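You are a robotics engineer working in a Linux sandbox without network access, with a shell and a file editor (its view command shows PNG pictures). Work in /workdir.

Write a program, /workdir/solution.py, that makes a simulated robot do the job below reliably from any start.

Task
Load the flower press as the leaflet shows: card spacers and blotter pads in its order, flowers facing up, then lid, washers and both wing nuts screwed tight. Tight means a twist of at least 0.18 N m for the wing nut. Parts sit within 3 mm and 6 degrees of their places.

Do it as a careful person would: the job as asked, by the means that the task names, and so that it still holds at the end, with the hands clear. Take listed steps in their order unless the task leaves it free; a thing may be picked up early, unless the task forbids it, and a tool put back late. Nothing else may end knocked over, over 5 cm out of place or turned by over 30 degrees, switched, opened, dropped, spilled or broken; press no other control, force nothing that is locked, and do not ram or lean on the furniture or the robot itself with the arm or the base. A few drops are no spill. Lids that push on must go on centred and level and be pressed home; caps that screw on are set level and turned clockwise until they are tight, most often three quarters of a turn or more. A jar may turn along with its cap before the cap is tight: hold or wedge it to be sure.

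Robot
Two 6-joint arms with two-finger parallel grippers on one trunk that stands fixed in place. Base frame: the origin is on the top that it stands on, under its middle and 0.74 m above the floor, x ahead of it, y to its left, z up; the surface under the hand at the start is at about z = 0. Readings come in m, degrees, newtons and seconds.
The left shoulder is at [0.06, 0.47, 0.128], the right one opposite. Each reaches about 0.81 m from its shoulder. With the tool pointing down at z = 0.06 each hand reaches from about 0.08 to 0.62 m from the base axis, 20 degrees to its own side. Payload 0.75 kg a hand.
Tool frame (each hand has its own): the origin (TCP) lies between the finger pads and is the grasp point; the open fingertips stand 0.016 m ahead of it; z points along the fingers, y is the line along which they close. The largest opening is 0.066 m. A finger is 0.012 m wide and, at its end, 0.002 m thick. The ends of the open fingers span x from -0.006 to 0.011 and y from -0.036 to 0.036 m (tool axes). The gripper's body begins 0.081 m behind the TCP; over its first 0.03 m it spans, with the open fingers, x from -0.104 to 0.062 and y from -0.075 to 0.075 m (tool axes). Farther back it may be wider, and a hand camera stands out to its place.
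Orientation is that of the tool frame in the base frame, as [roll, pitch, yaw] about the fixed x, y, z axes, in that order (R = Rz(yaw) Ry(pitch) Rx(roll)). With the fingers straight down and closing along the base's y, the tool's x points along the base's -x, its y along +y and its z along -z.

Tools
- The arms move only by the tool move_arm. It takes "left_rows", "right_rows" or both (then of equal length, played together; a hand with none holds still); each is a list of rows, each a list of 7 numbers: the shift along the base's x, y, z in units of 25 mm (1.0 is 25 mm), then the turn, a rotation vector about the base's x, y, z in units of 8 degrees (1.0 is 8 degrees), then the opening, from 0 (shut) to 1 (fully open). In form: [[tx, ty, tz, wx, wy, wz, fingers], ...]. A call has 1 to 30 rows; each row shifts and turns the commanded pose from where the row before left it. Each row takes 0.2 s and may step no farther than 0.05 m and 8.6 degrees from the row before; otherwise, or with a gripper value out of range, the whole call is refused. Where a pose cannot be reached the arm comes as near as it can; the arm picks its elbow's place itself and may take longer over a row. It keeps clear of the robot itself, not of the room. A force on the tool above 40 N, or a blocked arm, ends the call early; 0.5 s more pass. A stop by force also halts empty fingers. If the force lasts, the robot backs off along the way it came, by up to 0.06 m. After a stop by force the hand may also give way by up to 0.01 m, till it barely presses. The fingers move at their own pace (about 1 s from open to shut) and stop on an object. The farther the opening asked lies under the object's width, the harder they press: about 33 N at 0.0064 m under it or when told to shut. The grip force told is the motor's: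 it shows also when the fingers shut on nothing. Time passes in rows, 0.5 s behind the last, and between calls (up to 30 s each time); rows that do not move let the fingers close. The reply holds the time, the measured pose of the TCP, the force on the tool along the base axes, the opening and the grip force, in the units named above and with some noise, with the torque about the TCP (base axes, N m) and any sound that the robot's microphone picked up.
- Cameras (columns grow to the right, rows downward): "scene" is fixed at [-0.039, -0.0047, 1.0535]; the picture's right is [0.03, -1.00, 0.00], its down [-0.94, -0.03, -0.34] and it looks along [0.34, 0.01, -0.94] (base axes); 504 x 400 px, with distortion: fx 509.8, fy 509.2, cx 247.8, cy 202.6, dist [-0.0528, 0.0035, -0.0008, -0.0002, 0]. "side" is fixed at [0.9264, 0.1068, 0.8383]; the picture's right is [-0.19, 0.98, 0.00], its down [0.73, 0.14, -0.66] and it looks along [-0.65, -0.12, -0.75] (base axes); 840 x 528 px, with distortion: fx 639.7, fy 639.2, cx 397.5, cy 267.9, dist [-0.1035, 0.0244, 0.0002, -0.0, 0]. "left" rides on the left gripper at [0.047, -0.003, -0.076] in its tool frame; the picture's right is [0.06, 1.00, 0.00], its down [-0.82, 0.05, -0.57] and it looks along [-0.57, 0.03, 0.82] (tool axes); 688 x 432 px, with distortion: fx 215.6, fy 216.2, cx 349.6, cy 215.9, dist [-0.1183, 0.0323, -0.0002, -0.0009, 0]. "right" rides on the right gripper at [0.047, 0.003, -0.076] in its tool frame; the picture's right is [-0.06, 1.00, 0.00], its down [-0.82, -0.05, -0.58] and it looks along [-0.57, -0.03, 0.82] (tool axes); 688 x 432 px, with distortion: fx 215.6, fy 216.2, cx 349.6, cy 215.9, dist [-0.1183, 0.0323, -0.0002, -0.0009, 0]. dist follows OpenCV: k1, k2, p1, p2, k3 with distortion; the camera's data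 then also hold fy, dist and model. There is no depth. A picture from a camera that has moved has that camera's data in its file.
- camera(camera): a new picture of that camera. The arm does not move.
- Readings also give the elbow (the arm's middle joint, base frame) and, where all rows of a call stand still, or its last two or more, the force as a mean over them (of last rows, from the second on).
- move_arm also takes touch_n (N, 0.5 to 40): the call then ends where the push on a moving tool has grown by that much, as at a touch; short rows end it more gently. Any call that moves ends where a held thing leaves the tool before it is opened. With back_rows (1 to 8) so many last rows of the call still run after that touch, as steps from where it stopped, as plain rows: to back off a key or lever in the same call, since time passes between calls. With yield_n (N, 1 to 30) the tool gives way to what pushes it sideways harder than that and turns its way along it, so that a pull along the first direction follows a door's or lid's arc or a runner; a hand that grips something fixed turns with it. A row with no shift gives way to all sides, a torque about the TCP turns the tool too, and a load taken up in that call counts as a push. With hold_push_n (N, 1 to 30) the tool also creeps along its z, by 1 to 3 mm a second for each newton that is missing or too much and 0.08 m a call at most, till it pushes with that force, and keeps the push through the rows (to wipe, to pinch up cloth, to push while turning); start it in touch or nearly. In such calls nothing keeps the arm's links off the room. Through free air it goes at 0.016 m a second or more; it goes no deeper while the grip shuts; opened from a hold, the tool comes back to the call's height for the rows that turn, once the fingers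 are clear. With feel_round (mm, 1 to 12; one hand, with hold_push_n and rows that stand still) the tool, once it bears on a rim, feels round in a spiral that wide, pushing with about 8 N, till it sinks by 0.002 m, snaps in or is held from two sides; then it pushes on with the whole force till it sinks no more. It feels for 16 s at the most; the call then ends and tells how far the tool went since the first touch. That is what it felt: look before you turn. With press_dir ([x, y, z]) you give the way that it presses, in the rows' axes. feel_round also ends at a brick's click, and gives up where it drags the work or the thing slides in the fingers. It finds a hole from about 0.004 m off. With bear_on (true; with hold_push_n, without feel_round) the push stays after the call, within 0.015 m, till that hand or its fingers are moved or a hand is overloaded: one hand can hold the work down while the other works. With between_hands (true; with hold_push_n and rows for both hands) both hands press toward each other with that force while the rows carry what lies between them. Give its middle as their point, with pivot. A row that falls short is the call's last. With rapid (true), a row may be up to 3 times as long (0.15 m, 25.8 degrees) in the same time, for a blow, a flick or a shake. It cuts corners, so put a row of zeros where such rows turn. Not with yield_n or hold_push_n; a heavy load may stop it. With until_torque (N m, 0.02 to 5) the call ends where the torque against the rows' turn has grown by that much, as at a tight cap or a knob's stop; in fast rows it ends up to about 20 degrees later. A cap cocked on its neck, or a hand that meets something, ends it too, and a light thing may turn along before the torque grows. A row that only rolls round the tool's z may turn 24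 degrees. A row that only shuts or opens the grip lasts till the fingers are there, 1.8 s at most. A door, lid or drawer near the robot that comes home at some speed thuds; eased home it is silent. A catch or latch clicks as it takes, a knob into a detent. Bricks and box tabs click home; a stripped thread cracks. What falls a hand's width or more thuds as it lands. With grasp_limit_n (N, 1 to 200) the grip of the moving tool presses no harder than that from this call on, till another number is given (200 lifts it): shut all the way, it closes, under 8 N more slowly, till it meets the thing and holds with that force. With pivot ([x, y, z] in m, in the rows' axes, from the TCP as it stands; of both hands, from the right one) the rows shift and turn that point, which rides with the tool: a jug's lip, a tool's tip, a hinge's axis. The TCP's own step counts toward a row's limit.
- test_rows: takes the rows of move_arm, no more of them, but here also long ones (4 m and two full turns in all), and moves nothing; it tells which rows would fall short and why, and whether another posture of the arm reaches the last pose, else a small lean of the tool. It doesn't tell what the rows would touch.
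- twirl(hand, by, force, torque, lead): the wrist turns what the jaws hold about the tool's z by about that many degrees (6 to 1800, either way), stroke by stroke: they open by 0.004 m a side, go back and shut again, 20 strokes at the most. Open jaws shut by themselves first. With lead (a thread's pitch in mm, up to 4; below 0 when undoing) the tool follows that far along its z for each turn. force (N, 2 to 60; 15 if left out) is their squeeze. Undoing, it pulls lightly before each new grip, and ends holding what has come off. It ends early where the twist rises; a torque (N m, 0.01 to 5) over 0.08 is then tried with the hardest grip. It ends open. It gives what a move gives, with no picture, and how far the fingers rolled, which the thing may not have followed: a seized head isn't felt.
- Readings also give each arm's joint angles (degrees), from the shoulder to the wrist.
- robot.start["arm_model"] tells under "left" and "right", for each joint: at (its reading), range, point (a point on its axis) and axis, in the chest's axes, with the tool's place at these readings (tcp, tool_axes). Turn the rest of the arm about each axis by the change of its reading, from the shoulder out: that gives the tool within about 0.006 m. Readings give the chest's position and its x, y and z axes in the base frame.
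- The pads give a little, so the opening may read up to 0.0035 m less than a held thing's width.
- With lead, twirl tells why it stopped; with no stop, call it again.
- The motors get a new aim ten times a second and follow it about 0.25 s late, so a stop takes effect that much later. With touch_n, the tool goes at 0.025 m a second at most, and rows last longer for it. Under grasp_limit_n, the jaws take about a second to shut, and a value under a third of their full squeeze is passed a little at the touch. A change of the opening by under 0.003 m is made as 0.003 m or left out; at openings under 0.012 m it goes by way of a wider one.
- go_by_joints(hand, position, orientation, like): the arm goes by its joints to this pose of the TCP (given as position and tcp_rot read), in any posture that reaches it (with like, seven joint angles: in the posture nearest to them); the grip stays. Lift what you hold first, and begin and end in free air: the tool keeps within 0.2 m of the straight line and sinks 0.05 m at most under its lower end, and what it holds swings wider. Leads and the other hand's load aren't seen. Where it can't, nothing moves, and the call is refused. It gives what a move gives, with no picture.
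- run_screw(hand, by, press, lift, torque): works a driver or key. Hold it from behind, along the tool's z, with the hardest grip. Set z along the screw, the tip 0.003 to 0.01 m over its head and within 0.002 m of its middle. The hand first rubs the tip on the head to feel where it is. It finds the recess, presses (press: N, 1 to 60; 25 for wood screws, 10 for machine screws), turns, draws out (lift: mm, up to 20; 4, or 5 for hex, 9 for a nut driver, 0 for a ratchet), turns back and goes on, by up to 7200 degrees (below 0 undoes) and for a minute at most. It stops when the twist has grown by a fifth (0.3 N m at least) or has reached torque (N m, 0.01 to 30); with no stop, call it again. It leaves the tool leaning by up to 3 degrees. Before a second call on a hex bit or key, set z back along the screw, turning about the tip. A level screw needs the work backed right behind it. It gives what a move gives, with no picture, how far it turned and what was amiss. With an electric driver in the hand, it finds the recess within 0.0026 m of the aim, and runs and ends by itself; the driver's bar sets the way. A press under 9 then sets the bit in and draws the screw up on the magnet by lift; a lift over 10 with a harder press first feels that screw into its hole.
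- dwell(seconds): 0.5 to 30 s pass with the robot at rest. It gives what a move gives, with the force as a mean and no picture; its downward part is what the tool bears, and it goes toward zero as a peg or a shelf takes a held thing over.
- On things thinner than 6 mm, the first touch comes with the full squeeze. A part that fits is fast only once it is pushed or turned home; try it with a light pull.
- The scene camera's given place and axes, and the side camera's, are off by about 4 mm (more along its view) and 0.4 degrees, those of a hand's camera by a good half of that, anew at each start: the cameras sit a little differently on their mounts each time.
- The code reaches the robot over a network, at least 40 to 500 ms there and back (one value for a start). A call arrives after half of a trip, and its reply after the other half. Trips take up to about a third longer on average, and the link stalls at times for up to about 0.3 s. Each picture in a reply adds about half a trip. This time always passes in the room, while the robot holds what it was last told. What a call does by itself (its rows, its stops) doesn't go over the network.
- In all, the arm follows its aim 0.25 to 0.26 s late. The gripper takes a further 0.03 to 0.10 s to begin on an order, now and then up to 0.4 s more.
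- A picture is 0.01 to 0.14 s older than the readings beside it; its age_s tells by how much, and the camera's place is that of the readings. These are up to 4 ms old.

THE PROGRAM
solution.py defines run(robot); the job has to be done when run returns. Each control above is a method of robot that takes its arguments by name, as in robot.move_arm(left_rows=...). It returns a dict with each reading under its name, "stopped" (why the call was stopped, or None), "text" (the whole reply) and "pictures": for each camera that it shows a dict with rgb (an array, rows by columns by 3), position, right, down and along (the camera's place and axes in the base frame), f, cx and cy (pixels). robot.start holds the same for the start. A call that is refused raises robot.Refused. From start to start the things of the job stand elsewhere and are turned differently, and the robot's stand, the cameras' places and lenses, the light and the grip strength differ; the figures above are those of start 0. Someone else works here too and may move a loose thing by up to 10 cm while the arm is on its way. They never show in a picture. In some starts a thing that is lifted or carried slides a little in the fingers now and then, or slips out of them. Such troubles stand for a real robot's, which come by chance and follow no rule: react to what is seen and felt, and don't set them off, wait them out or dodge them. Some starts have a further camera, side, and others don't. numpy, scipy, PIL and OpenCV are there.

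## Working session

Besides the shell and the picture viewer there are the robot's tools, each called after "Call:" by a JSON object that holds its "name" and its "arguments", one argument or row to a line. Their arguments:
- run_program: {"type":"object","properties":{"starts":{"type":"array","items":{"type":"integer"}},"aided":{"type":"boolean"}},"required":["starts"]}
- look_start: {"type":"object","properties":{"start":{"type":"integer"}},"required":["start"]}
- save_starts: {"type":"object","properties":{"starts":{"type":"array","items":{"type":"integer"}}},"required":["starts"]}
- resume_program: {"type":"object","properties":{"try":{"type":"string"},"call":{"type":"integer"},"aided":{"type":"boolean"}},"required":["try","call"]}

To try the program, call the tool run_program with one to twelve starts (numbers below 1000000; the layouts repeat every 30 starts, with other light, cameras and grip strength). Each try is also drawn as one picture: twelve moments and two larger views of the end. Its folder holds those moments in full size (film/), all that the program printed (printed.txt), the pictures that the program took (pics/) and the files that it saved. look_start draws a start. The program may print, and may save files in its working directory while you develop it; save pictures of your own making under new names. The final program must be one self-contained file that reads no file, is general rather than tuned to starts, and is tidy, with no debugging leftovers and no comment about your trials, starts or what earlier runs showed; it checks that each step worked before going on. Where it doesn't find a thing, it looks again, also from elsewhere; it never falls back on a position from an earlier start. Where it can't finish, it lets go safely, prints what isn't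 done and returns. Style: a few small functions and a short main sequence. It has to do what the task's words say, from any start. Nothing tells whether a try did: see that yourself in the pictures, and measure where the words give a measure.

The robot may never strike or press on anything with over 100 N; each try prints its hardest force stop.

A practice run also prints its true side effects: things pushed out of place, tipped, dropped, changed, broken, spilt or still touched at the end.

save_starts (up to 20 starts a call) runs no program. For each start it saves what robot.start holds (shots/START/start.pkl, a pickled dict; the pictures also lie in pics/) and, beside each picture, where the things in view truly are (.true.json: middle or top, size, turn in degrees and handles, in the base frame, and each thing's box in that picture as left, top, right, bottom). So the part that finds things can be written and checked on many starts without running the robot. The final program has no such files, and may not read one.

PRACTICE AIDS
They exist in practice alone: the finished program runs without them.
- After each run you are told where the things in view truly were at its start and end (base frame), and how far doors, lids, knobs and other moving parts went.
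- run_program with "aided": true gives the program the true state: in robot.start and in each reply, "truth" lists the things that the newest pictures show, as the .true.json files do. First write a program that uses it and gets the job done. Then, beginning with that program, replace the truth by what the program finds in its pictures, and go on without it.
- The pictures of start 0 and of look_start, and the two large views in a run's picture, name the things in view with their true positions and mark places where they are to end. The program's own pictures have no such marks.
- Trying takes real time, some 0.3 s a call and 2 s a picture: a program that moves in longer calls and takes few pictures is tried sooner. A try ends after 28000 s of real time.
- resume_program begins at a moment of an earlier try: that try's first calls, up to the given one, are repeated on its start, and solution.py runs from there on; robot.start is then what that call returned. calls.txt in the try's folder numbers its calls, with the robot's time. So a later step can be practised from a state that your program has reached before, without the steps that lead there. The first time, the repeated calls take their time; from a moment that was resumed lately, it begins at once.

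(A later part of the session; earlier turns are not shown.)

```bash
cd /workdir; cat src/a_base.py src/b_arm.py
```

```text
"""Load the flower press: spacers and pads in the leaflet's order, lid, washers, wing nuts.

The hand cameras find the parts and, in the same filter, calibrate the arms. Every part is
measured again in the fingers before it is set on the studs.
"""
from itertools import product

import cv2
import numpy as np
from scipy.linalg import block_diag
from scipy.ndimage import binary_fill_holes
from scipy.optimize import least_squares
from scipy.spatial.transform import Rotation

# Sizes of the kit (m).
BOARD_SIZE, BOARD_TOP, BOARD_AHEAD, RAILS_AT = (0.31, 0.84), 0.012, 0.05, (0.246, 0.334)
PLATE_SIZE, HOLE_AT, HOLE_RADIUS = (0.048, 0.17), 0.07, 0.004
RACK_TOP, BASE_TOP, STUD_TOP = 0.020, 0.026, 0.085
WASHER_RADIUS, WASHER_BORE = 0.011, 0.0033
HUB = [(0.0074, 0.0), (0.0056, 0.0087)]
WING = np.array([(5.6, 1.4), (12, 4), (16.7, 10.4), (16.8, 15.3), (14, 18.2), (11.3, 18), (8.8, 15.5),
                 (4.5, 7.6)]) / 1000
WING_HALF, NUT_SPAN = 0.0012, 0.0335
NUT_MIDDLE, NUT_GRIP = np.array([0, 0, 0.009]), np.array([0, 0, 0.0128])
NUT_RESTS = [(115, 0), (98, 15), (98, -15), (80, 35), (80, -35), (0, 0)]
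STOCK = {"base": 1, "lid": 1, "pink": 1, "blue": 1, "yellow": 1, "green": 1, "washer": 2, "card": 5}
NAMES = {"base": "press base", "lid": "lid", "card": "card spacer", "washer": "washer",
         **{colour: colour + " blotter pad" for colour in ("pink", "blue", "yellow", "green")}}
THICKNESS = {"card": 0.004, "washer": 0.004, "lid": 0.010, "base": 0.014, "pad": 0.0038}

# Colours relative to the board's, as log(red/green) and log(blue/green): in plain light, and paled by
# glare; then the brightness, as log(green).
PALETTE = {
    "card": ((0.46, -0.52), (0.40, -0.46), 0.0), "pink": ((0.50, 0.14), (0.29, 0.06), 0.35),
    "blue": ((-0.27, 0.21), (-0.22, 0.02), 0.5), "yellow": ((0.16, -0.88), (0.03, -0.54), 0.72),
    "green": ((-0.23, -0.40), (-0.18, -0.32), 0.57), "wood": ((0.24, -0.44), (0.10, -0.34), 0.54),
    "table": ((0.12, -0.22), (0.06, -0.17), 0.49), "white": ((0.09, -0.10), (0.0, -0.03), 0.75),
    "board": ((0.0, 0.0), (0.01, -0.01), 0.0),
}

# The gripper (m) and the joints (rad).
FULL_OPENING, FINGERTIP, PAD_MIDDLE = 0.066, 0.016, 0.003
FRICTION = np.radians([0.20, 0.65, 0.30, 0.10, 0.10, 0.20])
SAG = np.radians([0.0, -0.11, -0.095, 0.0, 0.0, 0.0])
JOINT_ROOM = np.radians([(-62, 75.5), (-100, 67), (20, 158), (-172, 172), (15, 123), (-170, 170)])
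TRAVEL, EMPTY, WIDE, NARROW = 0.125, 0.004, 0.046, 0.019
WRIST_END, WING_PLAY, WRIST_FRICTION, PITCH, TIGHT, TRIES = 160, 41, 0.05, 0.001, 0.18, 6
X, Y, Z = np.eye(3)

ORDER = ["card", "pink", "card", "blue", "card", "yellow", "card", "green", "card", "lid"]
# Where a hand looks from: ahead of the press, beside it on its own side, height, yaw, tilt.
LOOKOUTS = [(0.06, 0.06, 0.17, 90, 22), (0.12, 0.27, 0.15, 90, 20), (-0.03, 0.27, 0.15, 90, 10),
            (0.0, 0.24, 0.17, -50, 10), (-0.02, 0.20, 0.19, 0, 15), (-0.05, 0.05, 0.16, 20, 5)]
MORE_LOOKOUTS = [(0.14, 0.29, 0.13, 90, 25), (0.11, 0.10, 0.14, 90, 28), (-0.07, 0.12, 0.15, -20, 5),
                 (0.03, 0.36, 0.16, -60, 15), (-0.12, 0.20, 0.17, 90, 10), (0.02, 0.12, 0.22, 60, 20)]
NUT_LOOKOUTS = [(-0.04, 0.07, 0.16, 20, 5), (-0.02, 0.24, 0.17, -20, 12), (0.06, 0.10, 0.17, 90, 15),
                (0.08, 0.30, 0.15, 90, 15), (-0.12, 0.20, 0.17, 90, 10)]


class Failed(Exception):
    """A step that could not be done."""


# ---------------------------------------------------------------- poses

def pose(position=(0, 0, 0), rotation=np.eye(3)):
    T = np.eye(4)
    T[:3, :3], T[:3, 3] = rotation, position
    return T


def inverse(T):
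    return pose(-T[:3, :3].T @ T[:3, 3], T[:3, :3].T)


def carry(T, points):
    return np.asarray(points) @ T[:3, :3].T + T[:3, 3]


def twist(x):
    """The pose for a shift and a rotation vector."""
    return pose(x[:3], cv2.Rodrigues(np.array(x[3:], float))[0])


def untwist(T):
    return np.r_[T[:3, 3], Rotation.from_matrix(T[:3, :3]).as_rotvec()]


def gap(goal, T):
    """Shift and rotation vector that lead from T to goal, in the base's axes."""
    return np.r_[goal[:3, 3] - T[:3, 3], Rotation.from_matrix(goal[:3, :3] @ T[:3, :3].T).as_rotvec()]


def adjoint(T):
    """Turns a small twist in the frame T into one in the frame that T is given in."""
    R, p = T[:3, :3], T[:3, 3]
    return np.block([[R, np.cross(p, R.T).T], [np.zeros((3, 3)), R]])


def turn(axis, degrees):
    return twist(np.r_[0, 0, 0, np.radians(degrees) * np.asarray(axis, float)])


def shifted(T, shift):
    return pose(shift) @ T


def at_height(T, height):
    return shifted(T, (height - T[2, 3]) * Z)


def downward(position, yaw=0.0, tilt=0.0):
    """A tool pose pointing down; a positive tilt brings the camera over the fingertips."""
    return pose(position) @ turn(Z, yaw) @ turn(Y, 180 + tilt)


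def facing(T, yaw):
    """The tool's pose, swung about the vertical till it has this yaw."""
    return pose(T[:3, 3]) @ turn(Z, yaw + 90 - heading(T[:3, 1])) @ pose(rotation=T[:3, :3])


def heading(vector):
    return np.degrees(np.arctan2(vector[1], vector[0]))


def slant(T):
    """The angle between a frame's z axis and the vertical."""
    return np.degrees(np.arccos(np.clip(T[2, 2], -1, 1)))


def wrap(degrees, period=360):
    return (degrees + period / 2) % period - period / 2


def unit(v):
    return v / (np.linalg.norm(v, axis=-1, keepdims=True) + 1e-12)


def pad(depth):
    """The frame between the pads, that far behind the fingertips."""
    return pose([PAD_MIDDLE, 0, FINGERTIP - depth])


def thickness(kind):
    return THICKNESS.get(kind, THICKNESS["pad"])


def stored_height(kind):
    """The height of a part's top face where the kit holds it ready."""
    return BASE_TOP if kind == "base" else RACK_TOP + thickness(kind)

# ---------------------------------------------------------------- arms

class Arm:
    """One arm: its kinematics, their calibration, and moves that allow for joint friction."""

    MOVING = [0, 1, 3, 4, 5, 6]
    # Joint zeros, flex under gravity, camera mount, foot of the arm, link lengths.
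    SIGMA = np.r_[[0.045] * 6, [0.001] * 2, [0.003] * 3, [0.004] * 3, [0.0015] * 3, [0.004] * 3,
                  [0.0006] * 2]

    def __init__(self, robot, name):
        start = robot.start
        model = start["arm_model"][name]
        chest = pose(start["chest position"], np.array(start["chest axes"]).T)
        self.robot, self.name, self.side = robot, name, 1 if name == "left" else -1
        self.zero = np.radians(model["at"])[self.MOVING]
        self.points = carry(chest, np.array(model["point"])[self.MOVING])
        self.axes = unit(np.array(model["axis"])[self.MOVING]) @ chest[:3, :3].T
        self.home = chest @ pose(model["tcp"], Rotation.from_matrix(np.array(model["tool_axes"]).T).as_matrix())
        self.nominal_mount = inverse(self.home) @ camera_pose(start["pictures"][name])
        self.calibration = np.zeros(len(self.SIGMA))
        self.bias, self.lead = np.zeros(6), np.zeros(6)
        self.opening, self.held, self.white = FULL_OPENING, None, None
        self.note(start)
        self.command = self.chain(self.q)[0]

    def chain(self, q, stretch=(0, 0)):
        """The tool's pose, its Jacobian and the joints' places at these angles."""
        T, axes, points = np.eye(4), [], []
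        for j, (axis, point, angle) in enumerate(zip(self.axes, self.points, q - self.zero)):
            if j in (2, 4):
                T = T @ pose(unit(point - self.points[j // 2]) * stretch[j // 4])
            axes.append(T[:3, :3] @ axis)
            points.append(T[:3, :3] @ point + T[:3, 3])
            R = cv2.Rodrigues(axis * angle)[0]
            T = T @ pose(point - R @ point, R)
        T, axes, points = T @ self.home, np.array(axes), np.array(points)
        return T, np.vstack([np.cross(axes, T[:3, 3] - points).T, axes.T]), points

    def load(self, q):
        """The torque of gravity on shoulder and elbow, for 1 kg each at elbow, wrist and hand."""
        T, J, points = self.chain(q)
        masses = np.array([points[2], points[4], carry(T, [0, 0, -0.11])])
        torque = [np.cross(masses - points[j], -9.8 * Z).sum(0) @ J[3:, j] for j in (1, 2)]
        return np.r_[0, torque, 0, 0, 0]

    def tool(self, q=None):
        """Where the tool truly is at these readings."""
        q, c = self.q if q is None else q, self.calibration
        flex = np.r_[0, c[6:8], 0, 0, 0] * self.load(q)
        return twist(c[14:20]) @ self.chain(q + c[:6] + flex, c[20:22])[0]

    def distance(self, point):
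        return np.linalg.norm(point[:2] - self.points[0, :2])

    def mount(self):
        return self.nominal_mount @ twist(self.calibration[8:14])

    def camera(self, q=None):
        return self.tool(q) @ self.mount()

    def camera_slopes(self, q):
        """The twist of the camera, in the base frame, for a change of each calibration value."""
        _, J, points = self.chain(q + self.calibration[:6])
        joints = np.vstack([np.cross(points, J[3:].T).T, J[3:]])
        links = np.vstack([unit(points[[2, 4]] - points[[1, 2]]).T, np.zeros((3, 2))])
        return np.hstack([joints, (joints * self.load(q))[:, 1:3], adjoint(self.camera(q)), np.eye(6), links])

    def solve(self, goal, q=None):
        """The readings at which the tool is truly at goal, or None if it is out of reach."""
        if q is None:
            wrist = carry(goal, [0, 0, -0.2]) - self.points[0]
            q = np.radians([heading(wrist) * self.axes[0, 2], 10, 90, 0, 80, 0])
            for _ in range(12):
                T, J, _ = self.chain(q)
                error = np.r_[goal[:3, 3] - T[:3, 3], 0.3 * np.cross(T[:3, 2], goal[:3, 2])]
                J = np.vstack([J[:3], 0.3 * (J[3:] - np.outer(T[:3, 2], T[:3, 2] @ J[3:]))])
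                q = q + np.clip(np.linalg.solve(J.T @ J + 1e-3 * np.eye(6), J.T @ error), -0.4, 0.4)
            if q[4] < 0:
                q[3:5] = q[3] + np.pi, -q[4]
            T, J, _ = self.chain(q)
            q[3], q[5] = wrap(q[3], 2 * np.pi), gap(goal, T)[3:] @ J[3:, 5]
        for _ in range(25):
            error = gap(goal, self.tool(q))
            if np.abs(error).max() < 2e-5:
                return q if np.all((JOINT_ROOM[:, 0] < q) & (q < JOINT_ROOM[:, 1])) else None
            J = self.chain(q)[1]
            q = q + np.clip(np.linalg.solve(J.T @ J + 1e-6 * np.eye(6), J.T @ error), -0.3, 0.3)
        return None

    def note(self, reply):
        """Take over the readings of a reply."""
        name = self.name
        q = np.radians(reply[name + "_joint angles"])[self.MOVING]
        read = pose(reply[name + "_position"],
                    Rotation.from_euler("xyz", reply[name + "_tcp_rot"], degrees=True).as_matrix())
        T, J, _ = self.chain(q)
        weight = 1 / np.r_[[1e-4] * 3, [8e-4] * 3] ** 2
        self.q = q + np.linalg.solve(J.T @ (J * weight[:, None]) + np.eye(6) / 8e-4 ** 2,
                                     J.T @ (weight * gap(read, T)))
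        self.width, self.squeeze = reply[name + "_width"], reply[name + "_gripper_force"]
        self.force, self.torque = np.array(reply[name + "_force"]), np.array(reply[name + "_torque"])

    def rows(self, commands):
        """The rows of move_arm that lead through these commanded poses."""
        rows = []
        for last, T in zip([self.command, *commands], commands):
            step = gap(T, last)
            only_roll = np.linalg.norm(step[3:]) - abs(step[3:] @ last[:3, 2]) < 1e-9
            count = int(max(np.linalg.norm(step[:3]) / 0.048,
                            np.degrees(np.linalg.norm(step[3:])) / (23 if only_roll else 8.4))) + 1
            row = np.r_[step[:3] / 0.025, np.degrees(step[3:]) / 8] / count
            rows += [row.tolist() + [float(np.clip(self.opening / FULL_OPENING, 0, 1))]] * count
        return rows

    def send(self, commands, **options):
        """Play commanded poses; whether the torque that was asked for ended the move."""
        rows = self.rows(commands)
        for first in range(0, len(rows), 30):
            reply = self.robot.move_arm(**{self.name + "_rows": rows[first:first + 30]}, **options)
            self.note(reply)
            if "out of reach" in reply["text"]:
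                self.resync()
                raise Failed(f"the {self.name} arm has no room to move there")
            if reply["stopped"]:
                self.command = self.chain(self.q + SAG * self.load(self.q) + self.bias)[0]
                if "torque grew" in reply["stopped"]:
                    return True
                raise Failed(reply["stopped"].split(";")[0])
        self.command = commands[-1]
        return False

    def reaches(self, *goals):
        """Whether the tool can go through goals; where the elbow is folded, the robot is asked."""
        stops = [self.solve(T) for T in goals]
        if any(q is None for q in stops):
            return False
        if max(q[2] for q in stops) < np.radians(145):
            return True
        stops = [self.q] + [q + np.radians([0, 0, 1.5, 0, 0, 0]) for q in stops]
        path = [self.chain(q)[0] for a, b in zip(stops, stops[1:]) for q in np.linspace(a, b, 30 // len(goals))[1:]]
        steps = [gap(T, last) for last, T in zip([self.command, *path], path)]
        rows = [np.r_[step[:3] / 0.025, np.degrees(step[3:]) / 8, 0.7].tolist() for step in steps]
        return "short" not in self.robot.test_rows(**{self.name + "_rows": rows})["text"]

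    def follow(self, path, rest=1, learn=0.0):
        """Lead the joints along path, each ahead of its aim by its friction."""
        commands, last = [], self.q
        for i, q in enumerate(path):
            ahead = path[min(i + 1, len(path) - 1)]
            self.lead = np.clip(self.lead + (ahead - last) / np.radians(0.07), -1, 1)
            aim = q + SAG * self.load(q) + self.bias + FRICTION * self.lead
            commands.append(self.chain(aim)[0])
            last = q
        self.send(commands + commands[-1:] * rest)
        self.bias = self.bias + learn * np.clip(path[-1] - self.q, -0.03, 0.03)

    def route(self, goals, speed):
        """Joint angles, one set a row, on straight lines through goals, easing in at the last."""
        path, q, T = [], self.q, self.tool()
        for goal in goals:
            near = np.linalg.norm(gap(goal, T)[3:]) < 0.5
            end = self.solve(goal, q) if near else None
            end = self.solve(goal) if end is None else end
            if end is None:
                raise Failed(f"the {self.name} hand cannot reach {goal[:3, 3].round(3)}")
            shift = goal[:3, 3] - T[:3, 3]
            rows = max(np.linalg.norm(shift) / (0.2 * speed), np.abs(end - q).max() / np.radians(7.5))
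            parts = np.linspace(0, 1, int(rows) + 2)[1:]
            if goal is goals[-1] and rows > 1:
                parts = np.sin(np.linspace(0, np.pi / 2, int(1.35 * rows) + 2)[1:])
            for part in parts:
                between = q + part * (end - q)
                straight = self.solve(pose(T[:3, 3] + part * shift, self.tool(between)[:3, :3]), between)
                path.append(between if straight is None else straight)
            q, T = end, goal
        return path

    def go(self, *goals, speed=0.17, opening=None, learn=0.7):
        """Move the tool through goals."""
        if opening is not None:
            self.opening = opening
        self.follow(self.route(goals, speed), learn=learn)

    def settle(self, goal, frame=np.eye(4), within=(0.0007, 0.001, 1.0), tries=6):
        """Correct until frame, which rides on the tool, is at goal: sideways, in height, in degrees."""
        for attempt in range(tries + 1):
            error = gap(goal, self.tool() @ frame)
            sizes = np.linalg.norm(error[:2]), abs(error[2]), np.degrees(np.linalg.norm(error[3:]))
            if np.all(np.array(sizes) < within):
                return True
            if attempt < tries:
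                self.go(goal @ inverse(frame), speed=0.04, learn=0.6)
        return False

    def peck(self, goal, rise=0.007, touching=False):
        """Come down on goal from above, the same way each time, and learn from the error."""
        top, end = self.solve(shifted(goal, rise * Z), self.q), self.solve(goal, self.q)
        if top is None or end is None:
            raise Failed(f"the {self.name} hand cannot reach {goal[:3, 3].round(3)}")
        aside = np.radians([0.5, 0, 0, 0.7, 0, 0.7])
        path = [top + k * aside for k in (0, 0, 1, 0.5, 0.15, 0)]
        self.follow(path + [top + k * (end - top) for k in (0.25, 0.5, 0.7, 0.87, 1)], rest=0)
        error = gap(goal, self.tool()) * ([1, 1, 0, 0, 0, 0] if touching else 1)
        self.bias = self.bias + 0.65 * np.linalg.solve(self.chain(self.q)[1], error)

    def roll(self, degrees, step, opening, shift=np.zeros(3), **options):
        """Set the fingers, then turn the hand about its own axis, clockwise if positive."""
        self.opening, start = opening, shifted(self.command, shift)
        angles = np.linspace(0, degrees, int(abs(degrees) / step) + 2)
        return self.send([start @ turn(Z, angle) for angle in (*angles, degrees)], **options)

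    def rest(self):
        """Wait till the arm stands still."""
        for _ in range(4):
            before = self.q
            self.note(self.robot.dwell(seconds=0.5))
            if np.abs(self.q - before).max() < np.radians(0.25):
                return

    def grip(self, opening):
        """Open or shut the fingers where the hand stands."""
        self.opening = opening
        self.send([self.command] * 2)
        if opening == 0:
            self.rest()

    def resync(self):
        """In free air, make the commanded pose a known one."""
        T = self.chain(self.q + SAG * self.load(self.q))[0]
        angles = Rotation.from_matrix(T[:3, :3]).as_euler("xyz", degrees=True)
        like = np.insert(np.degrees(self.q), 2, 0.0)
        self.note(self.robot.go_by_joints(hand=self.name, position=T[:3, 3].tolist(),
                                          orientation=angles.tolist(), like=like.tolist()))
        self.command, self.bias = T, np.zeros(6)
```

```bash
cd /workdir; cat src/c_see.py
```

```text
# ---------------------------------------------------------------- pictures

def camera_pose(picture):
    axes = np.array([picture["right"], picture["down"], picture["along"]]).T
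    return pose(picture["position"], Rotation.from_matrix(axes).as_matrix())


def disc(radius):
    return cv2.getStructuringElement(cv2.MORPH_ELLIPSE, (2 * radius + 1,) * 2)


def log_colour(rgb):
    c = np.log(np.asarray(rgb, np.float32) + 2)
    return np.stack([c[..., 0] - c[..., 1], c[..., 2] - c[..., 1], c[..., 1]], -1)


def linear_colour(hue, brightness):
    return np.exp(np.array([hue[0], 0, hue[1]]) + brightness)


def unlike(colour, name, weight):
    """How far each colour is from the one of this name; weight is that of the brightness."""
    plain, pale, brightness = PALETTE[name]
    hue, paling = colour[..., :2] - plain, np.subtract(pale, plain)
    hue = hue - np.clip(hue @ paling / (paling @ paling), 0, 1)[..., None] * paling
    return np.sqrt((hue ** 2).sum(-1) + (weight * (colour[..., 2] - brightness)) ** 2)


class View:
    """A picture with its lens and the camera's pose."""

    def __init__(self, picture, arm=None):
        self.image = picture["rgb"].astype(np.float32)
        self.size = np.array(self.image.shape[1::-1])
        self.focal = np.array([picture["f"], picture.get("fy", picture["f"])])
        self.middle = np.array([picture["cx"], picture["cy"]])
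        self.distortion = np.array(picture.get("dist", np.zeros(5)), float)
        self.arm, self.q = arm, arm.q if arm else None
        self.pose = arm.camera(arm.q) if arm else camera_pose(picture)
        self.colour = log_colour(cv2.GaussianBlur(self.image, (0, 0), 0.8))
        self.board = self.board_colour() if arm is None or arm.white is None else arm.white
        self.colour -= self.board
        self.fingers = self.finger_mask() if arm else np.zeros(self.image.shape[:2], np.uint8)
        self.hidden = cv2.dilate(self.fingers, disc(4))
        self.seen, self.in_hand = {}, None

    def board_colour(self):
        """The board's colour under this light: the commonest bluish grey that is not very bright."""
        c = self.colour[::3, ::3].reshape(-1, 3)
        c = c[(c[:, 2] > np.log(48)) & (c[:, 2] < np.log(165)) & (np.abs(c[:, 0] + c[:, 1]) < 0.25)]
        blue = c[:, 1] - c[:, 0]
        bins = np.arange(-0.3, 0.45, 0.02)
        counts = np.convolve(np.histogram(blue, bins)[0], [1, 2, 3, 2, 1], "same")
        peak = bins[np.flatnonzero(counts > 0.35 * counts.max())[-1]]
        return np.median(c[np.abs(blue - peak + 0.02) < 0.07], axis=0)

    def finger_mask(self):
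        """The black regions that reach into the picture from its lower part."""
        bright = cv2.GaussianBlur(self.image.max(2), (0, 0), 1.2)
        limit = 0.52 * np.exp(self.board[2])
        dark = cv2.morphologyEx((bright < limit).astype(np.uint8), cv2.MORPH_OPEN, disc(2))
        dark[:int(0.33 * self.size[1])] = 0
        labels = cv2.connectedComponents(dark)[1]
        return (np.isin(labels, labels[-1]) & (labels > 0)).astype(np.uint8)

    def lens(self, points):
        """Pixels of points given in the camera's frame."""
        u = np.clip(points[..., :2] / np.maximum(points[..., 2:], 1e-3), -5, 5)
        x, y = u[..., :1], u[..., 1:]
        r2 = x * x + y * y
        k1, k2, p1, p2, k3 = self.distortion
        skew = np.concatenate([2 * p1 * x * y + p2 * (r2 + 2 * x * x), p1 * (r2 + 2 * y * y) + 2 * p2 * x * y], -1)
        return (u * (1 + r2 * (k1 + r2 * (k2 + r2 * k3))) + skew) * self.focal + self.middle

    def pixels(self, points):
        return self.lens(carry(inverse(self.pose), points))

    def rays(self, pixels):
        K = np.array([[self.focal[0], 0, self.middle[0]], [0, self.focal[1], self.middle[1]], [0, 0, 1]])
        u = cv2.undistortPointsIter(np.array(pixels, float).reshape(-1, 1, 2), K, self.distortion,
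                                    None, None, (3, 40, 1e-8)).reshape(-1, 2)
        return unit(np.c_[u, np.ones(len(u))]) @ self.pose[:3, :3].T

    @staticmethod
    def sample(layer, pixels, outside=0):
        pixels = pixels.astype(np.float32)
        return cv2.remap(layer, pixels[..., 0], pixels[..., 1], cv2.INTER_LINEAR, borderValue=outside)

    def hide(self, points):
        """Mark what lies behind these points' hull as hidden."""
        mask = np.zeros_like(self.hidden)
        outline = cv2.convexHull(np.clip(self.pixels(points), -3000, 3000).astype(np.int32))
        self.hidden = self.hidden | cv2.dilate(cv2.fillConvexPoly(mask, outline, 1), disc(5))

    def from_above(self, height, step=0.0015):
        """The plane at this height as a map: its points, their colours, and which are in sight."""
        x, y = np.meshgrid(np.arange(0.02, 0.64, step), np.arange(-0.58, 0.58, step), indexing="ij")
        points = np.stack([x, y, np.full_like(x, height)], -1)
        pixels = self.pixels(points)
        steep = unit(self.pose[:3, 3] - points)[..., 2] > 0.5
        return points, self.sample(self.colour, pixels), steep & (self.sample(self.hidden, pixels, 1) == 0)


def classify(colour):
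    """The name in PALETTE nearest to each colour."""
    return np.array(list(PALETTE))[np.argmin([unlike(colour, name, 0.3) for name in PALETTE], axis=0)]


class Part:
    """A flat part. Its frame lies in the middle of its top face, with y along its length."""

    def __init__(self, kind, where, height=None, anchor=None):
        self.kind, self.pose, self.height, self.anchor = kind, where, height, anchor
        self.thickness, self.width = thickness(kind), 2 * WASHER_RADIUS if kind == "washer" else PLATE_SIZE[0]
        self.colour = {"lid": "wood", "base": "wood", "washer": "white"}.get(kind, kind)
        if kind == "washer":
            edges = [self.circle(0, WASHER_RADIUS, 1, 36), self.circle(0, WASHER_BORE, -1, 12)]
        else:
            edges = [self.rectangle(*PLATE_SIZE)]
        if kind not in ("washer", "base"):
            edges += [self.circle(y, HOLE_RADIUS, -1, 12) for y in (-HOLE_AT, HOLE_AT)]
        self.points, self.normals = (np.concatenate(e) for e in zip(*edges))

    @staticmethod
    def rectangle(width, length):
        points, normals, spacing = [], [], 0.008
        for sign in (-1, 1):
            for y in np.arange(spacing / 2, length, spacing) - length / 2:
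                points.append([sign * width / 2, y, 0])
                normals.append(sign * X)
            for x in np.linspace(-0.42, 0.42, 9) * width:
                points.append([x, sign * length / 2, 0])
                normals.append(sign * Y)
        return np.array(points), np.array(normals)

    @staticmethod
    def circle(y, radius, outward, count):
        angles = np.arange(count) * 2 * np.pi / count
        ring = np.c_[np.cos(angles), np.sin(angles), np.zeros(count)]
        return radius * ring + y * Y, outward * ring


class Sighting:
    """A part's pose in the camera's frame, fitted to the edges near a first guess."""

    FLOOR = np.diag(np.r_[[1e-4] * 3, [1e-3] * 3] ** 2)

    def __init__(self, view, part, guess, spread, reaches=(8, 5, 3, 2)):
        self.part, self.relative, self.matched, self.in_sight = part, guess, 0.0, 0.0
        change, prior = np.zeros(7), np.r_[spread, 0.25] ** -2.0
        for reach in reaches:
            found = self.seek(view, reach)
            if found is None:
                return
            for _ in range(4):
                errors, slopes = self.errors(view, *found[:3])
                errors = errors + change[6]
                weights = found[3] / (1 + (errors / (0.2 * reach)) ** 2) / 0.35 ** 2
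                H = slopes.T @ (slopes * weights[:, None]) + np.diag(prior)
                change -= np.linalg.solve(H, slopes.T @ (weights * errors) + change * prior)
                self.relative = guess @ twist(change[:6])
        told = 3 if part.kind == "washer" else 6
        H = np.linalg.inv(np.linalg.inv(H)[:told, :told]) - np.diag(prior[:told])
        H = np.pad(H, (0, 6 - told))
        self.information = np.linalg.solve(np.eye(6) + H @ self.FLOOR, H)
        self.matched = self.judge(view, errors, found[3])

    def seek(self, view, reach):
        """The edge points in sight, the pixels where they are found, the normals there, and weights."""
        part, relative = self.part, self.relative
        points, normals = carry(relative, part.points), part.normals @ relative[:3, :3].T
        pixels = view.lens(points)
        along = unit(view.lens(points + 1e-4 * np.cross(relative[:3, 2], normals)) - pixels)
        across = np.c_[along[:, 1], -along[:, 0]]
        across *= np.sign(((view.lens(points + 1e-4 * normals) - pixels) * across).sum(1))[:, None]
        steps = np.arange(-reach - 1.5, reach + 1.51, 0.5)
        lines = pixels[:, None] + steps[:, None] * across[:, None]
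        steep = -unit(points) @ relative[:3, 2] > 0.4
        clear = (view.sample(view.hidden, lines, 1).max(1) == 0) & (points[:, 2] > 0.03) & steep
        self.clear, self.in_sight = clear, clear.mean()
        if clear.sum() < 10:
            return None
        profile = view.sample(view.image, lines[clear]) / linear_colour(view.board[:2], view.board[2])
        foreign = np.linalg.norm(profile - linear_colour(*PALETTE[part.colour][::2]), axis=2)
        fall = np.linalg.norm(profile[:, 1:-3] - profile[:, 3:-1], axis=2)
        steps = steps[2:-2]
        score = fall * (foreign[:, 4:] > foreign[:, :-4]) * (1 - 0.3 * (steps / reach) ** 2)
        best = np.clip(score.argmax(1), 1, len(steps) - 2)
        a, b, c = (fall[np.arange(len(best)), best + i] for i in (-1, 0, 1))
        offset = steps[best] + 0.5 * np.clip(0.5 * (a - c) / np.minimum(a - 2 * b + c, -1e-6), -1, 1)
        wall = ((view.lens(points - part.thickness * relative[:3, 2]) - pixels) * across).sum(1)[clear]
        self.sharp = wall < 0.3
        weights = (score.max(1) > 0.06) * np.where(self.sharp, 1, 0.03)
        return part.points[clear], pixels[clear] + offset[:, None] * across[clear], across[clear], weights

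    def errors(self, view, points, pixels, across):
        """The edges' distances (pixels) from the model, with their slopes for a twist and for blur."""
        points = carry(self.relative, points)
        here = view.lens(points)
        slopes = np.stack([((view.lens(points + 1e-5 * e) - here) * across).sum(1) / 1e-5 for e in np.eye(3)], 1)
        slopes = np.c_[slopes, np.cross(points, slopes)] @ adjoint(self.relative)
        return ((here - pixels) * across).sum(1), np.c_[slopes, np.ones(len(points))]

    def judge(self, view, errors, weights):
        """The least of the shares that match: of the colour, the edges along it and those across it."""
        part = self.part
        inner = carry(self.relative, part.points - 0.003 * part.normals)[self.clear]
        colours = view.sample(view.colour, view.lens(inner)[None])[0]
        shares = [np.mean(unlike(colours, part.colour, 0.17) < 0.15), 3 * self.in_sight]
        matches = (np.abs(errors) < 0.8) & (weights > 0)
        for axis in (0, 1):
            these = self.sharp & (np.abs(part.normals[self.clear, axis]) > 0.7)
            shares.append(matches[these].sum() / max(these.sum(), 6))
        self.shares = shares
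        return min(shares)


class StudSighting(Sighting):
    """The studs' middle lines, as they stand out from what is behind them."""

    def seek(self, view, reach):
        found, steps = [], np.arange(-0.008, 0.00801, 0.00025)
        for side in self.part.bare:
            axis = np.array([[0, side * HOLE_AT, z] for z in np.arange(-0.001, -self.part.thickness, -0.001)])
            points = carry(self.relative, axis)
            sideways = np.cross(self.relative[:3, 2], unit(points[0]))
            slant, sideways = np.linalg.norm(sideways), unit(sideways)
            lines = view.lens(points[:, None] + steps[:, None] * sideways)
            strip = view.sample(view.colour, lines) * [1, 1, 0.35]
            sides = strip[:, :7].mean(1), strip[:, -7:].mean(1)
            clear = view.sample(view.hidden, lines, 1).max(1) == 0
            clear &= (np.linalg.norm(sides[0] - sides[1], axis=1) < 0.07) & (points[:, 2] > 0.03)
            clear &= (axis[:, 2] + self.part.thickness) * slant > 0.0035
            if clear.sum() < 4 or np.linalg.norm(points[0]) > 0.22:
                continue
            apart = np.linalg.norm(strip - (sides[0] + sides[1])[:, None] / 2, axis=2)[clear]
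            cover = np.clip(apart / (0.8 * np.median(apart[:, np.abs(steps) < 0.003], axis=1)[:, None] + 0.02), 0, 1)
            profile = cover.mean(0)
            boxes = np.convolve(profile - 0.5, np.ones(25), "same") * (np.abs(steps) < 0.003)
            inside = np.abs(steps - steps[boxes.argmax()]) < 0.0026
            near = np.abs(steps - steps[boxes.argmax()]) < 0.0045
            if profile[inside].mean() > 0.75 and profile[~near].mean() < 0.3:
                mass = np.clip((profile - 0.25) / 0.4, 0, 1) * near
                middle = np.flatnonzero(clear)[clear.sum() // 2]
                pixel = view.lens(points[middle] + steps @ mass / mass.sum() * sideways)
                along = unit(view.lens(points[middle] + 1e-4 * self.relative[:3, 2]) - view.lens(points[middle]))
                found.append((axis[middle], pixel, [along[1], -along[0]], 1.0))
        return [np.array(column) for column in zip(*found)] or None

    def judge(self, view, errors, weights):
        return 1.0


def wooden_kind(view, T):
    """The lid bears a print, the base none; None if too little of the plate is in sight."""
    x, y = np.meshgrid(np.arange(-0.018, 0.018, 0.0015), np.arange(-0.06, 0.06, 0.0015))
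    pixels = view.pixels(carry(T, np.dstack([x, y, 0 * x])))
    visible = view.sample(view.hidden, pixels, 1) == 0
    printed = (view.sample(view.colour, pixels)[..., 0] < -0.1) & visible
    return "lid" if printed.mean() > 0.04 else "base" if visible.mean() > 0.65 else None


def plate_guesses(view, corners):
    """Poses in the camera's frame of a plate that shows these corners, given as points on their rays."""
    rays = carry(inverse(view.pose), corners)
    outline = np.array([[1, 1, 0], [-1, 1, 0], [-1, -1, 0], [1, -1, 0]]) * np.r_[PLATE_SIZE, 0] / 2
    if np.cross(corners[1] - corners[0], corners[2] - corners[1])[2] < 0:
        rays = rays[::-1]
    if np.linalg.norm(corners[1] - corners[0]) > np.linalg.norm(corners[2] - corners[1]):
        rays = np.roll(rays, 1, 0)
    _, turns, shifts, _ = cv2.solvePnPGeneric(outline, rays[:, :2] / rays[:, 2:], np.eye(3), None,
                                              flags=cv2.SOLVEPNP_IPPE)
    return [twist(np.r_[shift.ravel(), rotation.ravel()]) for rotation, shift in zip(turns, shifts)]


def find_parts(view):
    """For each patch of a part's colour, guesses at what lies there: (kind, pose of the top face)."""
    step, patches = 0.0015, []
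    points, colour, visible = view.from_above(BASE_TOP, step)
    names = classify(colour)
    names[~visible | (colour[..., 2] < -0.6)] = "board"
    for name in ("card", "pink", "blue", "yellow", "green", "wood", "white"):
        mask = names == name if name != "white" else np.isin(names, ("white", "table")) & (colour[..., 2] > 0.25)
        mask = cv2.morphologyEx(mask.astype(np.uint8), cv2.MORPH_OPEN, disc(1))
        if name != "white":
            cv2.drawContours(mask, cv2.findContours(mask, cv2.RETR_EXTERNAL, cv2.CHAIN_APPROX_SIMPLE)[0], -1, 1, -1)
        mask = cv2.morphologyEx(cv2.morphologyEx(mask, cv2.MORPH_CLOSE, disc(3)), cv2.MORPH_OPEN, disc(4))
        for contour in cv2.findContours(mask, cv2.RETR_EXTERNAL, cv2.CHAIN_APPROX_NONE)[0]:
            box = cv2.boxPoints(cv2.minAreaRect(contour))[:, ::-1] * step + points[0, 0, :2]
            short, long = sorted([box[1] - box[0], box[2] - box[1]], key=np.linalg.norm)
            width, length = np.linalg.norm(short), np.linalg.norm(long)
            inside = cv2.drawContours(np.zeros_like(mask), [contour], -1, 1, -1)
            middle = np.r_[box.mean(0), BASE_TOP]
            if name == "white":
                around = (cv2.dilate(inside, disc(9)) > cv2.dilate(inside, disc(4))) & visible
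                if 0.016 < width and length < 0.034 and np.mean(colour[around][:, 2] < 0.25) > 0.4:
                    patches.append([("washer", pose(middle))])
            elif 0.022 < width < 0.11 and 0.11 < length < 0.3:
                kinds = ["lid", "base"] if name == "wood" else [name]
                guesses = [(kind, T) for kind in kinds for T in level_guesses(view, kind, middle, short, long)]
                hull = cv2.approxPolyN(cv2.convexHull(contour), 4, ensure_convex=True).reshape(-1, 2)
                if len(hull) == 4:
                    corners = np.c_[hull[:, ::-1] * step + points[0, 0, :2], np.full(4, BASE_TOP)]
                    guesses += [(kinds[0], view.pose @ T) for T in plate_guesses(view, corners)]
                patches.append(guesses)
    return patches


def level_guesses(view, kind, middle, short, long):
    """Poses of a plate on the rack that shares the middle or a corner with a patch."""
    spare = [(np.linalg.norm(side) - size) / 2 for side, size in zip((short, long), PLATE_SIZE)]
    shifts = [[0.0] if abs(s) < 0.004 else [-s, s] for s in spare]
    eye, top = view.pose[:3, 3], stored_height(kind)
    places = [middle + np.r_[a * unit(short) + b * unit(long), 0] for a in shifts[0] for b in shifts[1]]
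    return [pose(p + (eye - p) * (top - BASE_TOP) / (eye[2] - BASE_TOP)) @ turn(Z, wrap(heading(long) - 90, 180))
            for p in places]
```

```bash
cd /workdir; cat src/d_world.py src/e_plates.py
```

```text
# ---------------------------------------------------------------- the world

def apart(part, other):
    return np.linalg.norm(part.pose[:2, 3] - other.pose[:2, 3])


def sight_patch(view, guesses):
    """The first of the guesses that the edges bear out."""
    spread = np.r_[0.006, 0.006, 0.012, 0.07, 0.1, 0.06]
    for kind, T in guesses:
        if T[0, 0] < 0:
            T = T @ turn(Z, 180)
        seen = Sighting(view, Part(kind, T, stored_height(kind)), inverse(view.pose) @ T, spread, (8, 5, 3, 2, 2))
        if seen.matched > 0.82:
            seen.part.pose = view.pose @ seen.relative
            if kind not in ("lid", "base") or wooden_kind(view, seen.part.pose) == kind:
                return seen


class World:
    """The parts' places and the arms' calibration, adjusted together to all sightings."""

    JITTER = np.r_[[2e-4] * 3, [6e-4] * 3]
    PLAY = np.array([7e-4, 7e-4, 0.008])

    def __init__(self, robot):
        self.robot = robot
        self.arms = [Arm(robot, "left"), Arm(robot, "right")]
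        self.marks = []     # each part in each place where it has been seen
        self.present = []   # those that are still there and not covered
        self.stack = []     # what has been put on the studs
        self.nuts = []      # the places of loose wing nuts
        self.fastened = []  # the sides whose stud bears a nut
        self.studs, self.shots, self.busy = None, [], self.arms[0]
        self.middle = np.array([0.31, 0.0, 0.0])
        self.adjust(1)

    def arm(self, side):
        return self.arms[side < 0]

    def stud(self, side):
        return carry(self.studs.pose, [0, side * HOLE_AT, 0])

    def of_kind(self, kind):
        return [part for part in self.present if part.kind == kind]

    def loose(self, kind):
        return [part for part in self.of_kind(kind) if part not in self.stack]

    def top(self):
        """The height of the uppermost plate on the studs."""
        return max(part.height for part in self.stack if part.kind != "washer")

    def add(self, part):
        self.marks.append(part)
        self.present.append(part)
        self.covariance = block_diag(self.covariance, np.diag(np.r_[[0.0015] * 3, [0.01] * 3] ** 2))
        return part

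    def forget(self, part):
        self.present = [other for other in self.present if other is not part]

    def renew_studs(self, covered):
        """The base has play in its holders, so the studs are measured anew after each touch."""
        anchor = self.studs or self.stack[0]
        self.forget(self.studs)
        self.studs = self.add(Part("studs", at_height(anchor.pose, STUD_TOP), STUD_TOP, anchor))
        self.studs.thickness = STUD_TOP - covered
        self.studs.bare = [side for side in (-1, 1) if side not in self.fastened]
        for i, part in enumerate(self.stack):
            if part in self.present and part.kind != "base":
                self.forget(part)
                anchor = None if part.kind == "washer" else self.studs
                self.stack[i] = self.add(Part(part.kind, part.pose, part.height, anchor))

    def columns(self, thing):
        """Where an arm's or a part's values lie among all unknowns."""
        size = len(Arm.SIGMA)
        if thing in self.arms:
            return size * self.arms.index(thing) + np.arange(size)
        return 2 * size + 6 * self.marks.index(thing) + np.arange(6)

    def slopes(self, arm, camera, moves, part):
        """How the part's pose in the camera changes with the unknowns, and with a jitter of the camera."""
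        A = np.zeros((6, 2 * len(Arm.SIGMA) + 6 * len(self.marks)))
        back = -adjoint(inverse(part.pose))
        A[:, self.columns(arm)], A[:, self.columns(part)] = back @ moves, np.eye(6)
        return A, back @ adjoint(camera)

    def priors(self):
        """Normal equations for what is known beforehand: small errors, level parts, their heights."""
        sigma = np.r_[np.tile(Arm.SIGMA, 2), np.tile([0.05] * 3 + [0.3] * 3, len(self.marks))]
        H, g = np.diag(sigma ** -2.0), np.zeros(len(sigma))
        for arm in self.arms:
            g[self.columns(arm)] = arm.calibration / Arm.SIGMA ** 2
        for part in self.marks:
            if part.height is not None:
                up, at = part.pose[2, :3], self.columns(part)
                A = np.zeros((3, 6))
                A[0, :3], A[1:, 3:] = up, np.cross(np.eye(3), up)[:2]
                scale = np.array([3e-4, 4e-3, 4e-3])
                errors = np.r_[min(part.pose[2, 3] - np.atleast_1d(part.height), key=abs), up[:2]] / scale
                A, weight = A / scale[:, None], 1 / (1 + errors @ errors / 30)
                H[np.ix_(at, at)] += weight * A.T @ A
                g[at] += weight * A.T @ errors
            if part.anchor:
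                at = np.r_[self.columns(part), self.columns(part.anchor)]
                A = np.hstack([np.eye(6), -np.eye(6)])[[0, 1, 5]] / self.PLAY[:, None]
                H[np.ix_(at, at)] += A.T @ A
                g[at] += A.T @ (untwist(inverse(part.anchor.pose) @ part.pose)[[0, 1, 5]] / self.PLAY)
        return H, g

    def adjust(self, rounds=2):
        """Least squares over all pictures so far."""
        for _ in range(rounds):
            H, g = self.priors()
            for arm, q, sightings in self.shots:
                camera, moves = arm.camera(q), arm.camera_slopes(q)
                own, cross, pull = np.diag(self.JITTER ** -2.0), np.zeros((6, len(g))), np.zeros(6)
                for seen in sightings:
                    A, B = self.slopes(arm, camera, moves, seen.part)
                    error = untwist(inverse(camera @ seen.relative) @ seen.part.pose)
                    W = seen.information / (1 + seen.misfit / 30)
                    at = np.flatnonzero(A.any(0))
                    H[np.ix_(at, at)] += A[:, at].T @ W @ A[:, at]
                    g += A.T @ (W @ error)
                    own, cross, pull = own + B.T @ W @ B, cross + B.T @ W @ A, pull + B.T @ W @ error
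                    seen.last = A, B, error
                H -= cross.T @ np.linalg.solve(own, cross)
                g -= cross.T @ np.linalg.solve(own, pull)
                for seen in sightings:
                    seen.last += (own, cross, pull)
            self.covariance = np.linalg.inv(H)
            step = -self.covariance @ g
            for arm in self.arms:
                arm.calibration = arm.calibration + step[self.columns(arm)]
            for part in self.marks:
                part.pose = part.pose @ twist(step[self.columns(part)])
            for seen in (seen for shot in self.shots for seen in shot[2]):
                A, B, error, own, cross, pull = seen.last
                error = error + A @ step - B @ np.linalg.solve(own, pull + cross @ step)
                seen.misfit, seen.last = error @ seen.information @ error, None

    def doubt(self, view, part):
        """The covariance of the part's pose in this view."""
        A, B = self.slopes(view.arm, view.pose, view.arm.camera_slopes(view.q), part)
        return A @ self.covariance @ A.T + (B * self.JITTER ** 2) @ B.T

    def surprise(self, view, seen, part):
        """How ill a sighting fits the part's known place, as a chi-square."""
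        error, H = untwist(inverse(view.pose @ seen.relative) @ part.pose), seen.information
        return error @ np.linalg.solve(np.eye(6) + H @ self.doubt(view, part), H @ error)

    def take_in(self, view, sightings):
        """Add sightings to the newest shot and adjust everything."""
        for seen in sightings:
            seen.misfit = 0.0
            view.seen[seen.part] = seen
        if sightings:
            self.shots[-1][2].extend(sightings)
            self.adjust()
            view.pose = view.arm.camera(view.q)

    def track(self, view):
        """Sight the known parts where they are expected."""
        sightings = []
        for part in self.present:
            if part not in view.seen:
                doubt = np.sqrt(np.diag(self.doubt(view, part)))
                spread = doubt + np.r_[[0.001] * 3, [0.005] * 3]
                reaches = (8, 5, 3, 2) if doubt[:2].max() > 0.001 else (4, 2, 2)
                guess = inverse(view.pose) @ part.pose
                if part.kind == "studs":
                    seen = StudSighting(view, part, guess, spread, (8,))
                else:
                    seen = Sighting(view, part, guess, spread, reaches)
                if seen.matched > 0.7 and self.surprise(view, seen, part) < 60:
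                    sightings.append(seen)
        self.take_in(view, sightings)

    def discover(self, view):
        """Sight the parts wherever they lie; one of a kind goes first, for it cannot be mistaken."""
        candidates = [sight_patch(view, guesses) for guesses in find_parts(view)]
        for seen in sorted(filter(None, candidates), key=lambda s: STOCK[s.part.kind]):
            new = seen.part
            new.pose = view.pose @ seen.relative
            twins = [part for part in [*view.seen, *self.stack] if part.kind == new.kind and apart(part, new) < 0.015]
            if self.stack:
                new.height = np.array([0, BOARD_TOP, RACK_TOP, RACK_TOP + 0.004, self.top()]) + new.thickness
                twins = [part for part in twins if part in view.seen or new.pose[2, 3] < part.pose[2, 3] + 0.005]
            if twins or (new.kind == "base" and self.stack):
                continue
            near = 0.12 if STOCK[new.kind] == 1 else 0.025
            known = [part for part in self.loose(new.kind) if part not in view.seen and apart(part, new) < near]
            fitting = min(known, key=lambda part: self.surprise(view, seen, part), default=None)
            if fitting and self.surprise(view, seen, fitting) < 150:
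                seen.part = fitting
            else:
                self.make_room(view, new)
                self.add(new)
            self.take_in(view, [seen])

    def make_room(self, view, new):
        """Forget the part that the new one must be, if it was moved."""
        known = [part for part in self.loose(new.kind) if part not in view.seen]
        nearest = min(known, key=lambda part: apart(part, new), default=None)
        if nearest and (STOCK[new.kind] == 1 or apart(nearest, new) < 0.03):
            self.forget(nearest)

    def look(self, arm, search=False):
        """Take a picture with this arm's camera and learn from it."""
        arm.rest()
        view = View(self.robot.camera(camera=arm.name)["pictures"][arm.name], arm)
        self.shots.append((arm, arm.q, []))
        if arm.held:
            view.in_hand = arm.held.measure(view)
        if search:
            self.discover(view)
        self.track(view)
        return view

# ---------------------------------------------------------------- getting about and finding things

def travel(arm, goal, **options):
    """Go to goal by way of a height that clears the studs."""
    T, way = arm.tool(), []
    if np.linalg.norm(T[:2, 3] - goal[:2, 3]) > 0.02 or np.linalg.norm(gap(goal, T)[3:]) > 0.3:
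        way = [at_height(P, TRAVEL) for P in (T, goal) if P[2, 3] < TRAVEL - 0.005]
    arm.go(*way, goal, **options)


def park(arm):
    """Lift the hand and take it over its own side of the board."""
    travel(arm, downward([0.27, 0.36 * arm.side, 0.20], 45 * arm.side, 10), speed=0.22)


def take_turn(world, arm):
    """Get the other hand out of the way."""
    world.busy, other = arm, world.arm(-arm.side)
    if other.tool()[1, 3] * other.side < 0.28:
        park(other)


def visit(world, arm, lookout):
    """Take the hand to a lookout; whether it is within reach."""
    x, y, z, yaw, tilt = lookout
    T = downward(world.middle + [x, y * arm.side, z], yaw * arm.side, tilt)
    if not arm.reaches(T):
        return False
    take_turn(world, arm)
    travel(arm, T, speed=0.22, opening=FULL_OPENING)
    return True


def survey(world, arm, lookout):
    if visit(world, arm, lookout):
        world.look(arm, search=True)
        for base in world.of_kind("base"):
            world.middle = base.pose[:3, 3] * [1, 1, 0]


def find(world, kind):
    """The loose parts of this kind; if none is known, both hands look for one."""
    arms = world.busy, world.arm(-world.busy.side)
    for lookouts in (LOOKOUTS, MORE_LOOKOUTS):
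        for arm, lookout in product(arms, lookouts):
            if not world.loose(kind):
                survey(world, arm, lookout)
    if not world.loose(kind):
        raise Failed(f"no {NAMES[kind]} is to be seen")
    return world.loose(kind)


def confirm(world, arm, part):
    """Look whether the part is where it is taken to be."""
    if part not in world.look(arm).seen:
        world.forget(part)
        raise Failed(f"the {NAMES[part.kind]} is not where it should be")


def find_press(world):
    """Look over the whole board from several places, which also calibrates the arms."""
    for arm, lookout in product(world.arms, LOOKOUTS):
        survey(world, arm, lookout)
    world.stack = find(world, "base")[:1]
    world.renew_studs(BASE_TOP)


# ---------------------------------------------------------------- taking plates and washers

class Held:
    """A part between the fingers, with its pose in the camera's frame."""

    def __init__(self, arm, part):
        self.arm, self.part, self.origin = arm, Part(part.kind, None), arm.tool()
        self.relative, self.bottom = inverse(arm.camera()) @ part.pose, -part.thickness

    def frame(self):
        return self.arm.mount() @ self.relative

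    def pose(self):
        return self.arm.camera() @ self.relative

    def measure(self, view):
        """Find the part anew, also if it has slid or swung; whether it was found."""
        spread = np.r_[[0.003] * 3, [0.08, 0.03, 0.03]]
        best = None
        for slide, swing in product((0, -0.007, 0.007), (0, -0.15, 0.15)):
            seen = Sighting(view, self.part, self.relative @ twist([0, slide, 0, swing, 0, 0]), spread, (10, 6, 3, 2, 2))
            if seen.matched > 0.65 and (best is None or seen.matched > best.matched):
                best = seen
                if best.matched > 0.9:
                    break
        if best:
            log("held", self.part.kind, "%.2f" % best.matched, untwist(inverse(self.relative) @ best.relative) * 1e3)
            self.relative = best.relative
        corners = np.r_[self.part.points, self.part.points - self.part.thickness * Z]
        view.hide(carry(view.pose @ self.relative, corners))
        return best is not None


def check_hold(world, arm):
    """Measure the thing in the fingers; it has to be there."""
    if arm.width < EMPTY or not world.look(arm).in_hand:
        raise Failed(f"the {arm.name} hand has lost its hold")


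def flat_grasps(arm, part):
    """Tool poses on a plate or a washer, best first."""
    middle = carry(part.pose, [0, 0, 0.002 - part.thickness])
    if part.kind == "washer":
        depths, places, tilts = (0.005, 0.003, 0.0005), (0,), (15, 25, 35, 5)
        yaws = arm.side * np.array([90, 110, 45, 0, -45, -90])
    else:
        depths, places, tilts = (0.007, 0.003, 0.0005), (0.008, -0.01, 0.025, -0.025), (20, 26, 32, 12)
        yaws = wrap(heading(part.pose[:3, 0]), 180) + arm.side * np.array([90, -90])
    for depth, along, yaw, tilt in product(depths, places, yaws, tilts):
        T = downward(middle, yaw, tilt)
        yield shifted(T, along * unit(T[:3, 0] * [1, 1, 0])) @ inverse(pad(depth))


def flat_grasp(world, arms, part, target):
    """An arm, its grasp and its opening, such that it can take the part and bring it to target."""
    blocks = obstacles(world, world.nuts, part)
    for arm, spare in product(arms, (0.018, 0.008)):
        points = hand_points(part.width + spare)
        for T in flat_grasps(arm, part):
            end = target @ inverse(part.pose) @ T
            if part.kind == "washer":
                end = facing(end, 90 * arm.side)
            if clear(blocks, T, points) and arm.reaches(T, at_height(T, TRAVEL + 0.005), at_height(end, TRAVEL)):
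                log("grasp", part.kind, arm.name, "yaw", heading(T[:3, 1]) - 90, "lean", 180 - slant(T), T[:3, 3] * 1e3, spare)
                return arm, inverse(part.pose) @ T, part.width + spare
    world.forget(part)
    raise Failed(f"there is no room to grasp the {NAMES[part.kind]}")


def pick(world, arms, part, target):
    """Take a plate or a washer where it lies; the arm that holds it."""
    arm, grasp, opening = flat_grasp(world, arms, part, target)
    take_turn(world, arm)
    travel(arm, shifted(part.pose @ grasp, 0.05 * Z), opening=opening)
    confirm(world, arm, part)
    arm.go(shifted(part.pose @ grasp, 0.014 * Z), speed=0.08)
    confirm(world, arm, part)
    arm.settle(part.pose @ grasp, within=(0.0015, 0.001, 1.0))
    arm.grip(0.0)
    log("gripped", part.kind, arm.width, arm.squeeze, gap(part.pose @ grasp, arm.tool()) * 1e3)
    world.forget(part)
    if abs(arm.width - part.width) > 0.006:
        raise Failed(f"the fingers have missed the {NAMES[part.kind]}")
    arm.held = Held(arm, part)
    arm.go(shifted(arm.tool(), 0.02 * Z), speed=0.06, learn=0)
    return arm


def let_go(arm, opening, height=TRAVEL):
    arm.held = None
    arm.grip(opening)
    arm.go(shifted(arm.tool(), 0.012 * Z), at_height(arm.tool(), height), speed=0.1, learn=0)


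# ---------------------------------------------------------------- stacking plates

def thread(world, arm, place):
    """Lower the held plate over the studs to place(), the pose that its top face is to have."""
    held = arm.held

    def over_studs(rise):
        return at_height(place(), STUD_TOP + rise + held.part.thickness)

    travel(arm, shifted(over_studs(0.02), [-0.055, 0.02 * arm.side, 0]) @ inverse(held.frame()))
    check_hold(world, arm)
    for _ in range(5):
        arm.go(over_studs(0.015) @ inverse(held.frame()), speed=0.08)
        check_hold(world, arm)
        arm.go(over_studs(0.009) @ inverse(held.frame()), speed=0.05)
        arm.settle(over_studs(0.003), held.frame(), within=(0.0007, 0.0018, 0.5), tries=8)
        log("aligned", gap(over_studs(0.003), held.pose()) * 1e3)
        arm.go(over_studs(-0.007) @ inverse(held.frame()), speed=0.025, learn=0)
        check_hold(world, arm)
        log("entered", gap(over_studs(-0.007), held.pose()) * 1e3)
        if carry(held.pose(), held.part.points)[:, 2].max() - held.part.thickness < STUD_TOP - 0.003:
            arm.go(shifted(place(), 0.007 * Z) @ inverse(held.frame()), speed=0.05, learn=0)
            return
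    raise Failed(f"the {NAMES[held.part.kind]} does not go over the studs")


def sits_at(part, T):
    return np.linalg.norm(part.pose[:3, 3] - T[:3, 3]) < 0.003 and slant(part.pose) < 4


def stack_plate(world, kind):
    """Put a plate of this kind on the studs: one that lies on others, else one on the busy hand's side."""
    height = world.top() + thickness(kind)

    def place():
        return pose([*world.studs.pose[:2, 3], height]) @ turn(Z, heading(world.studs.pose[:3, 0]))

    part = max(find(world, kind), key=lambda p: (p.pose[2, 3] > stored_height(kind) + 0.002, p.pose[1, 3] * world.busy.side))
    if not sits_at(part, place()):
        arm = pick(world, sorted(world.arms, key=lambda arm: arm.distance(part.pose[:3, 3])), part, place())
        thread(world, arm, place)
        let_go(arm, FULL_OPENING)
        world.forget(world.stack[-1])
        world.renew_studs(height)
        part = world.add(Part(kind, place(), height, world.studs))
        confirm(world, arm, part)
    log("placed", kind, gap(part.pose, place()) * 1e3)
    part.height = height
    world.stack.append(part)
```

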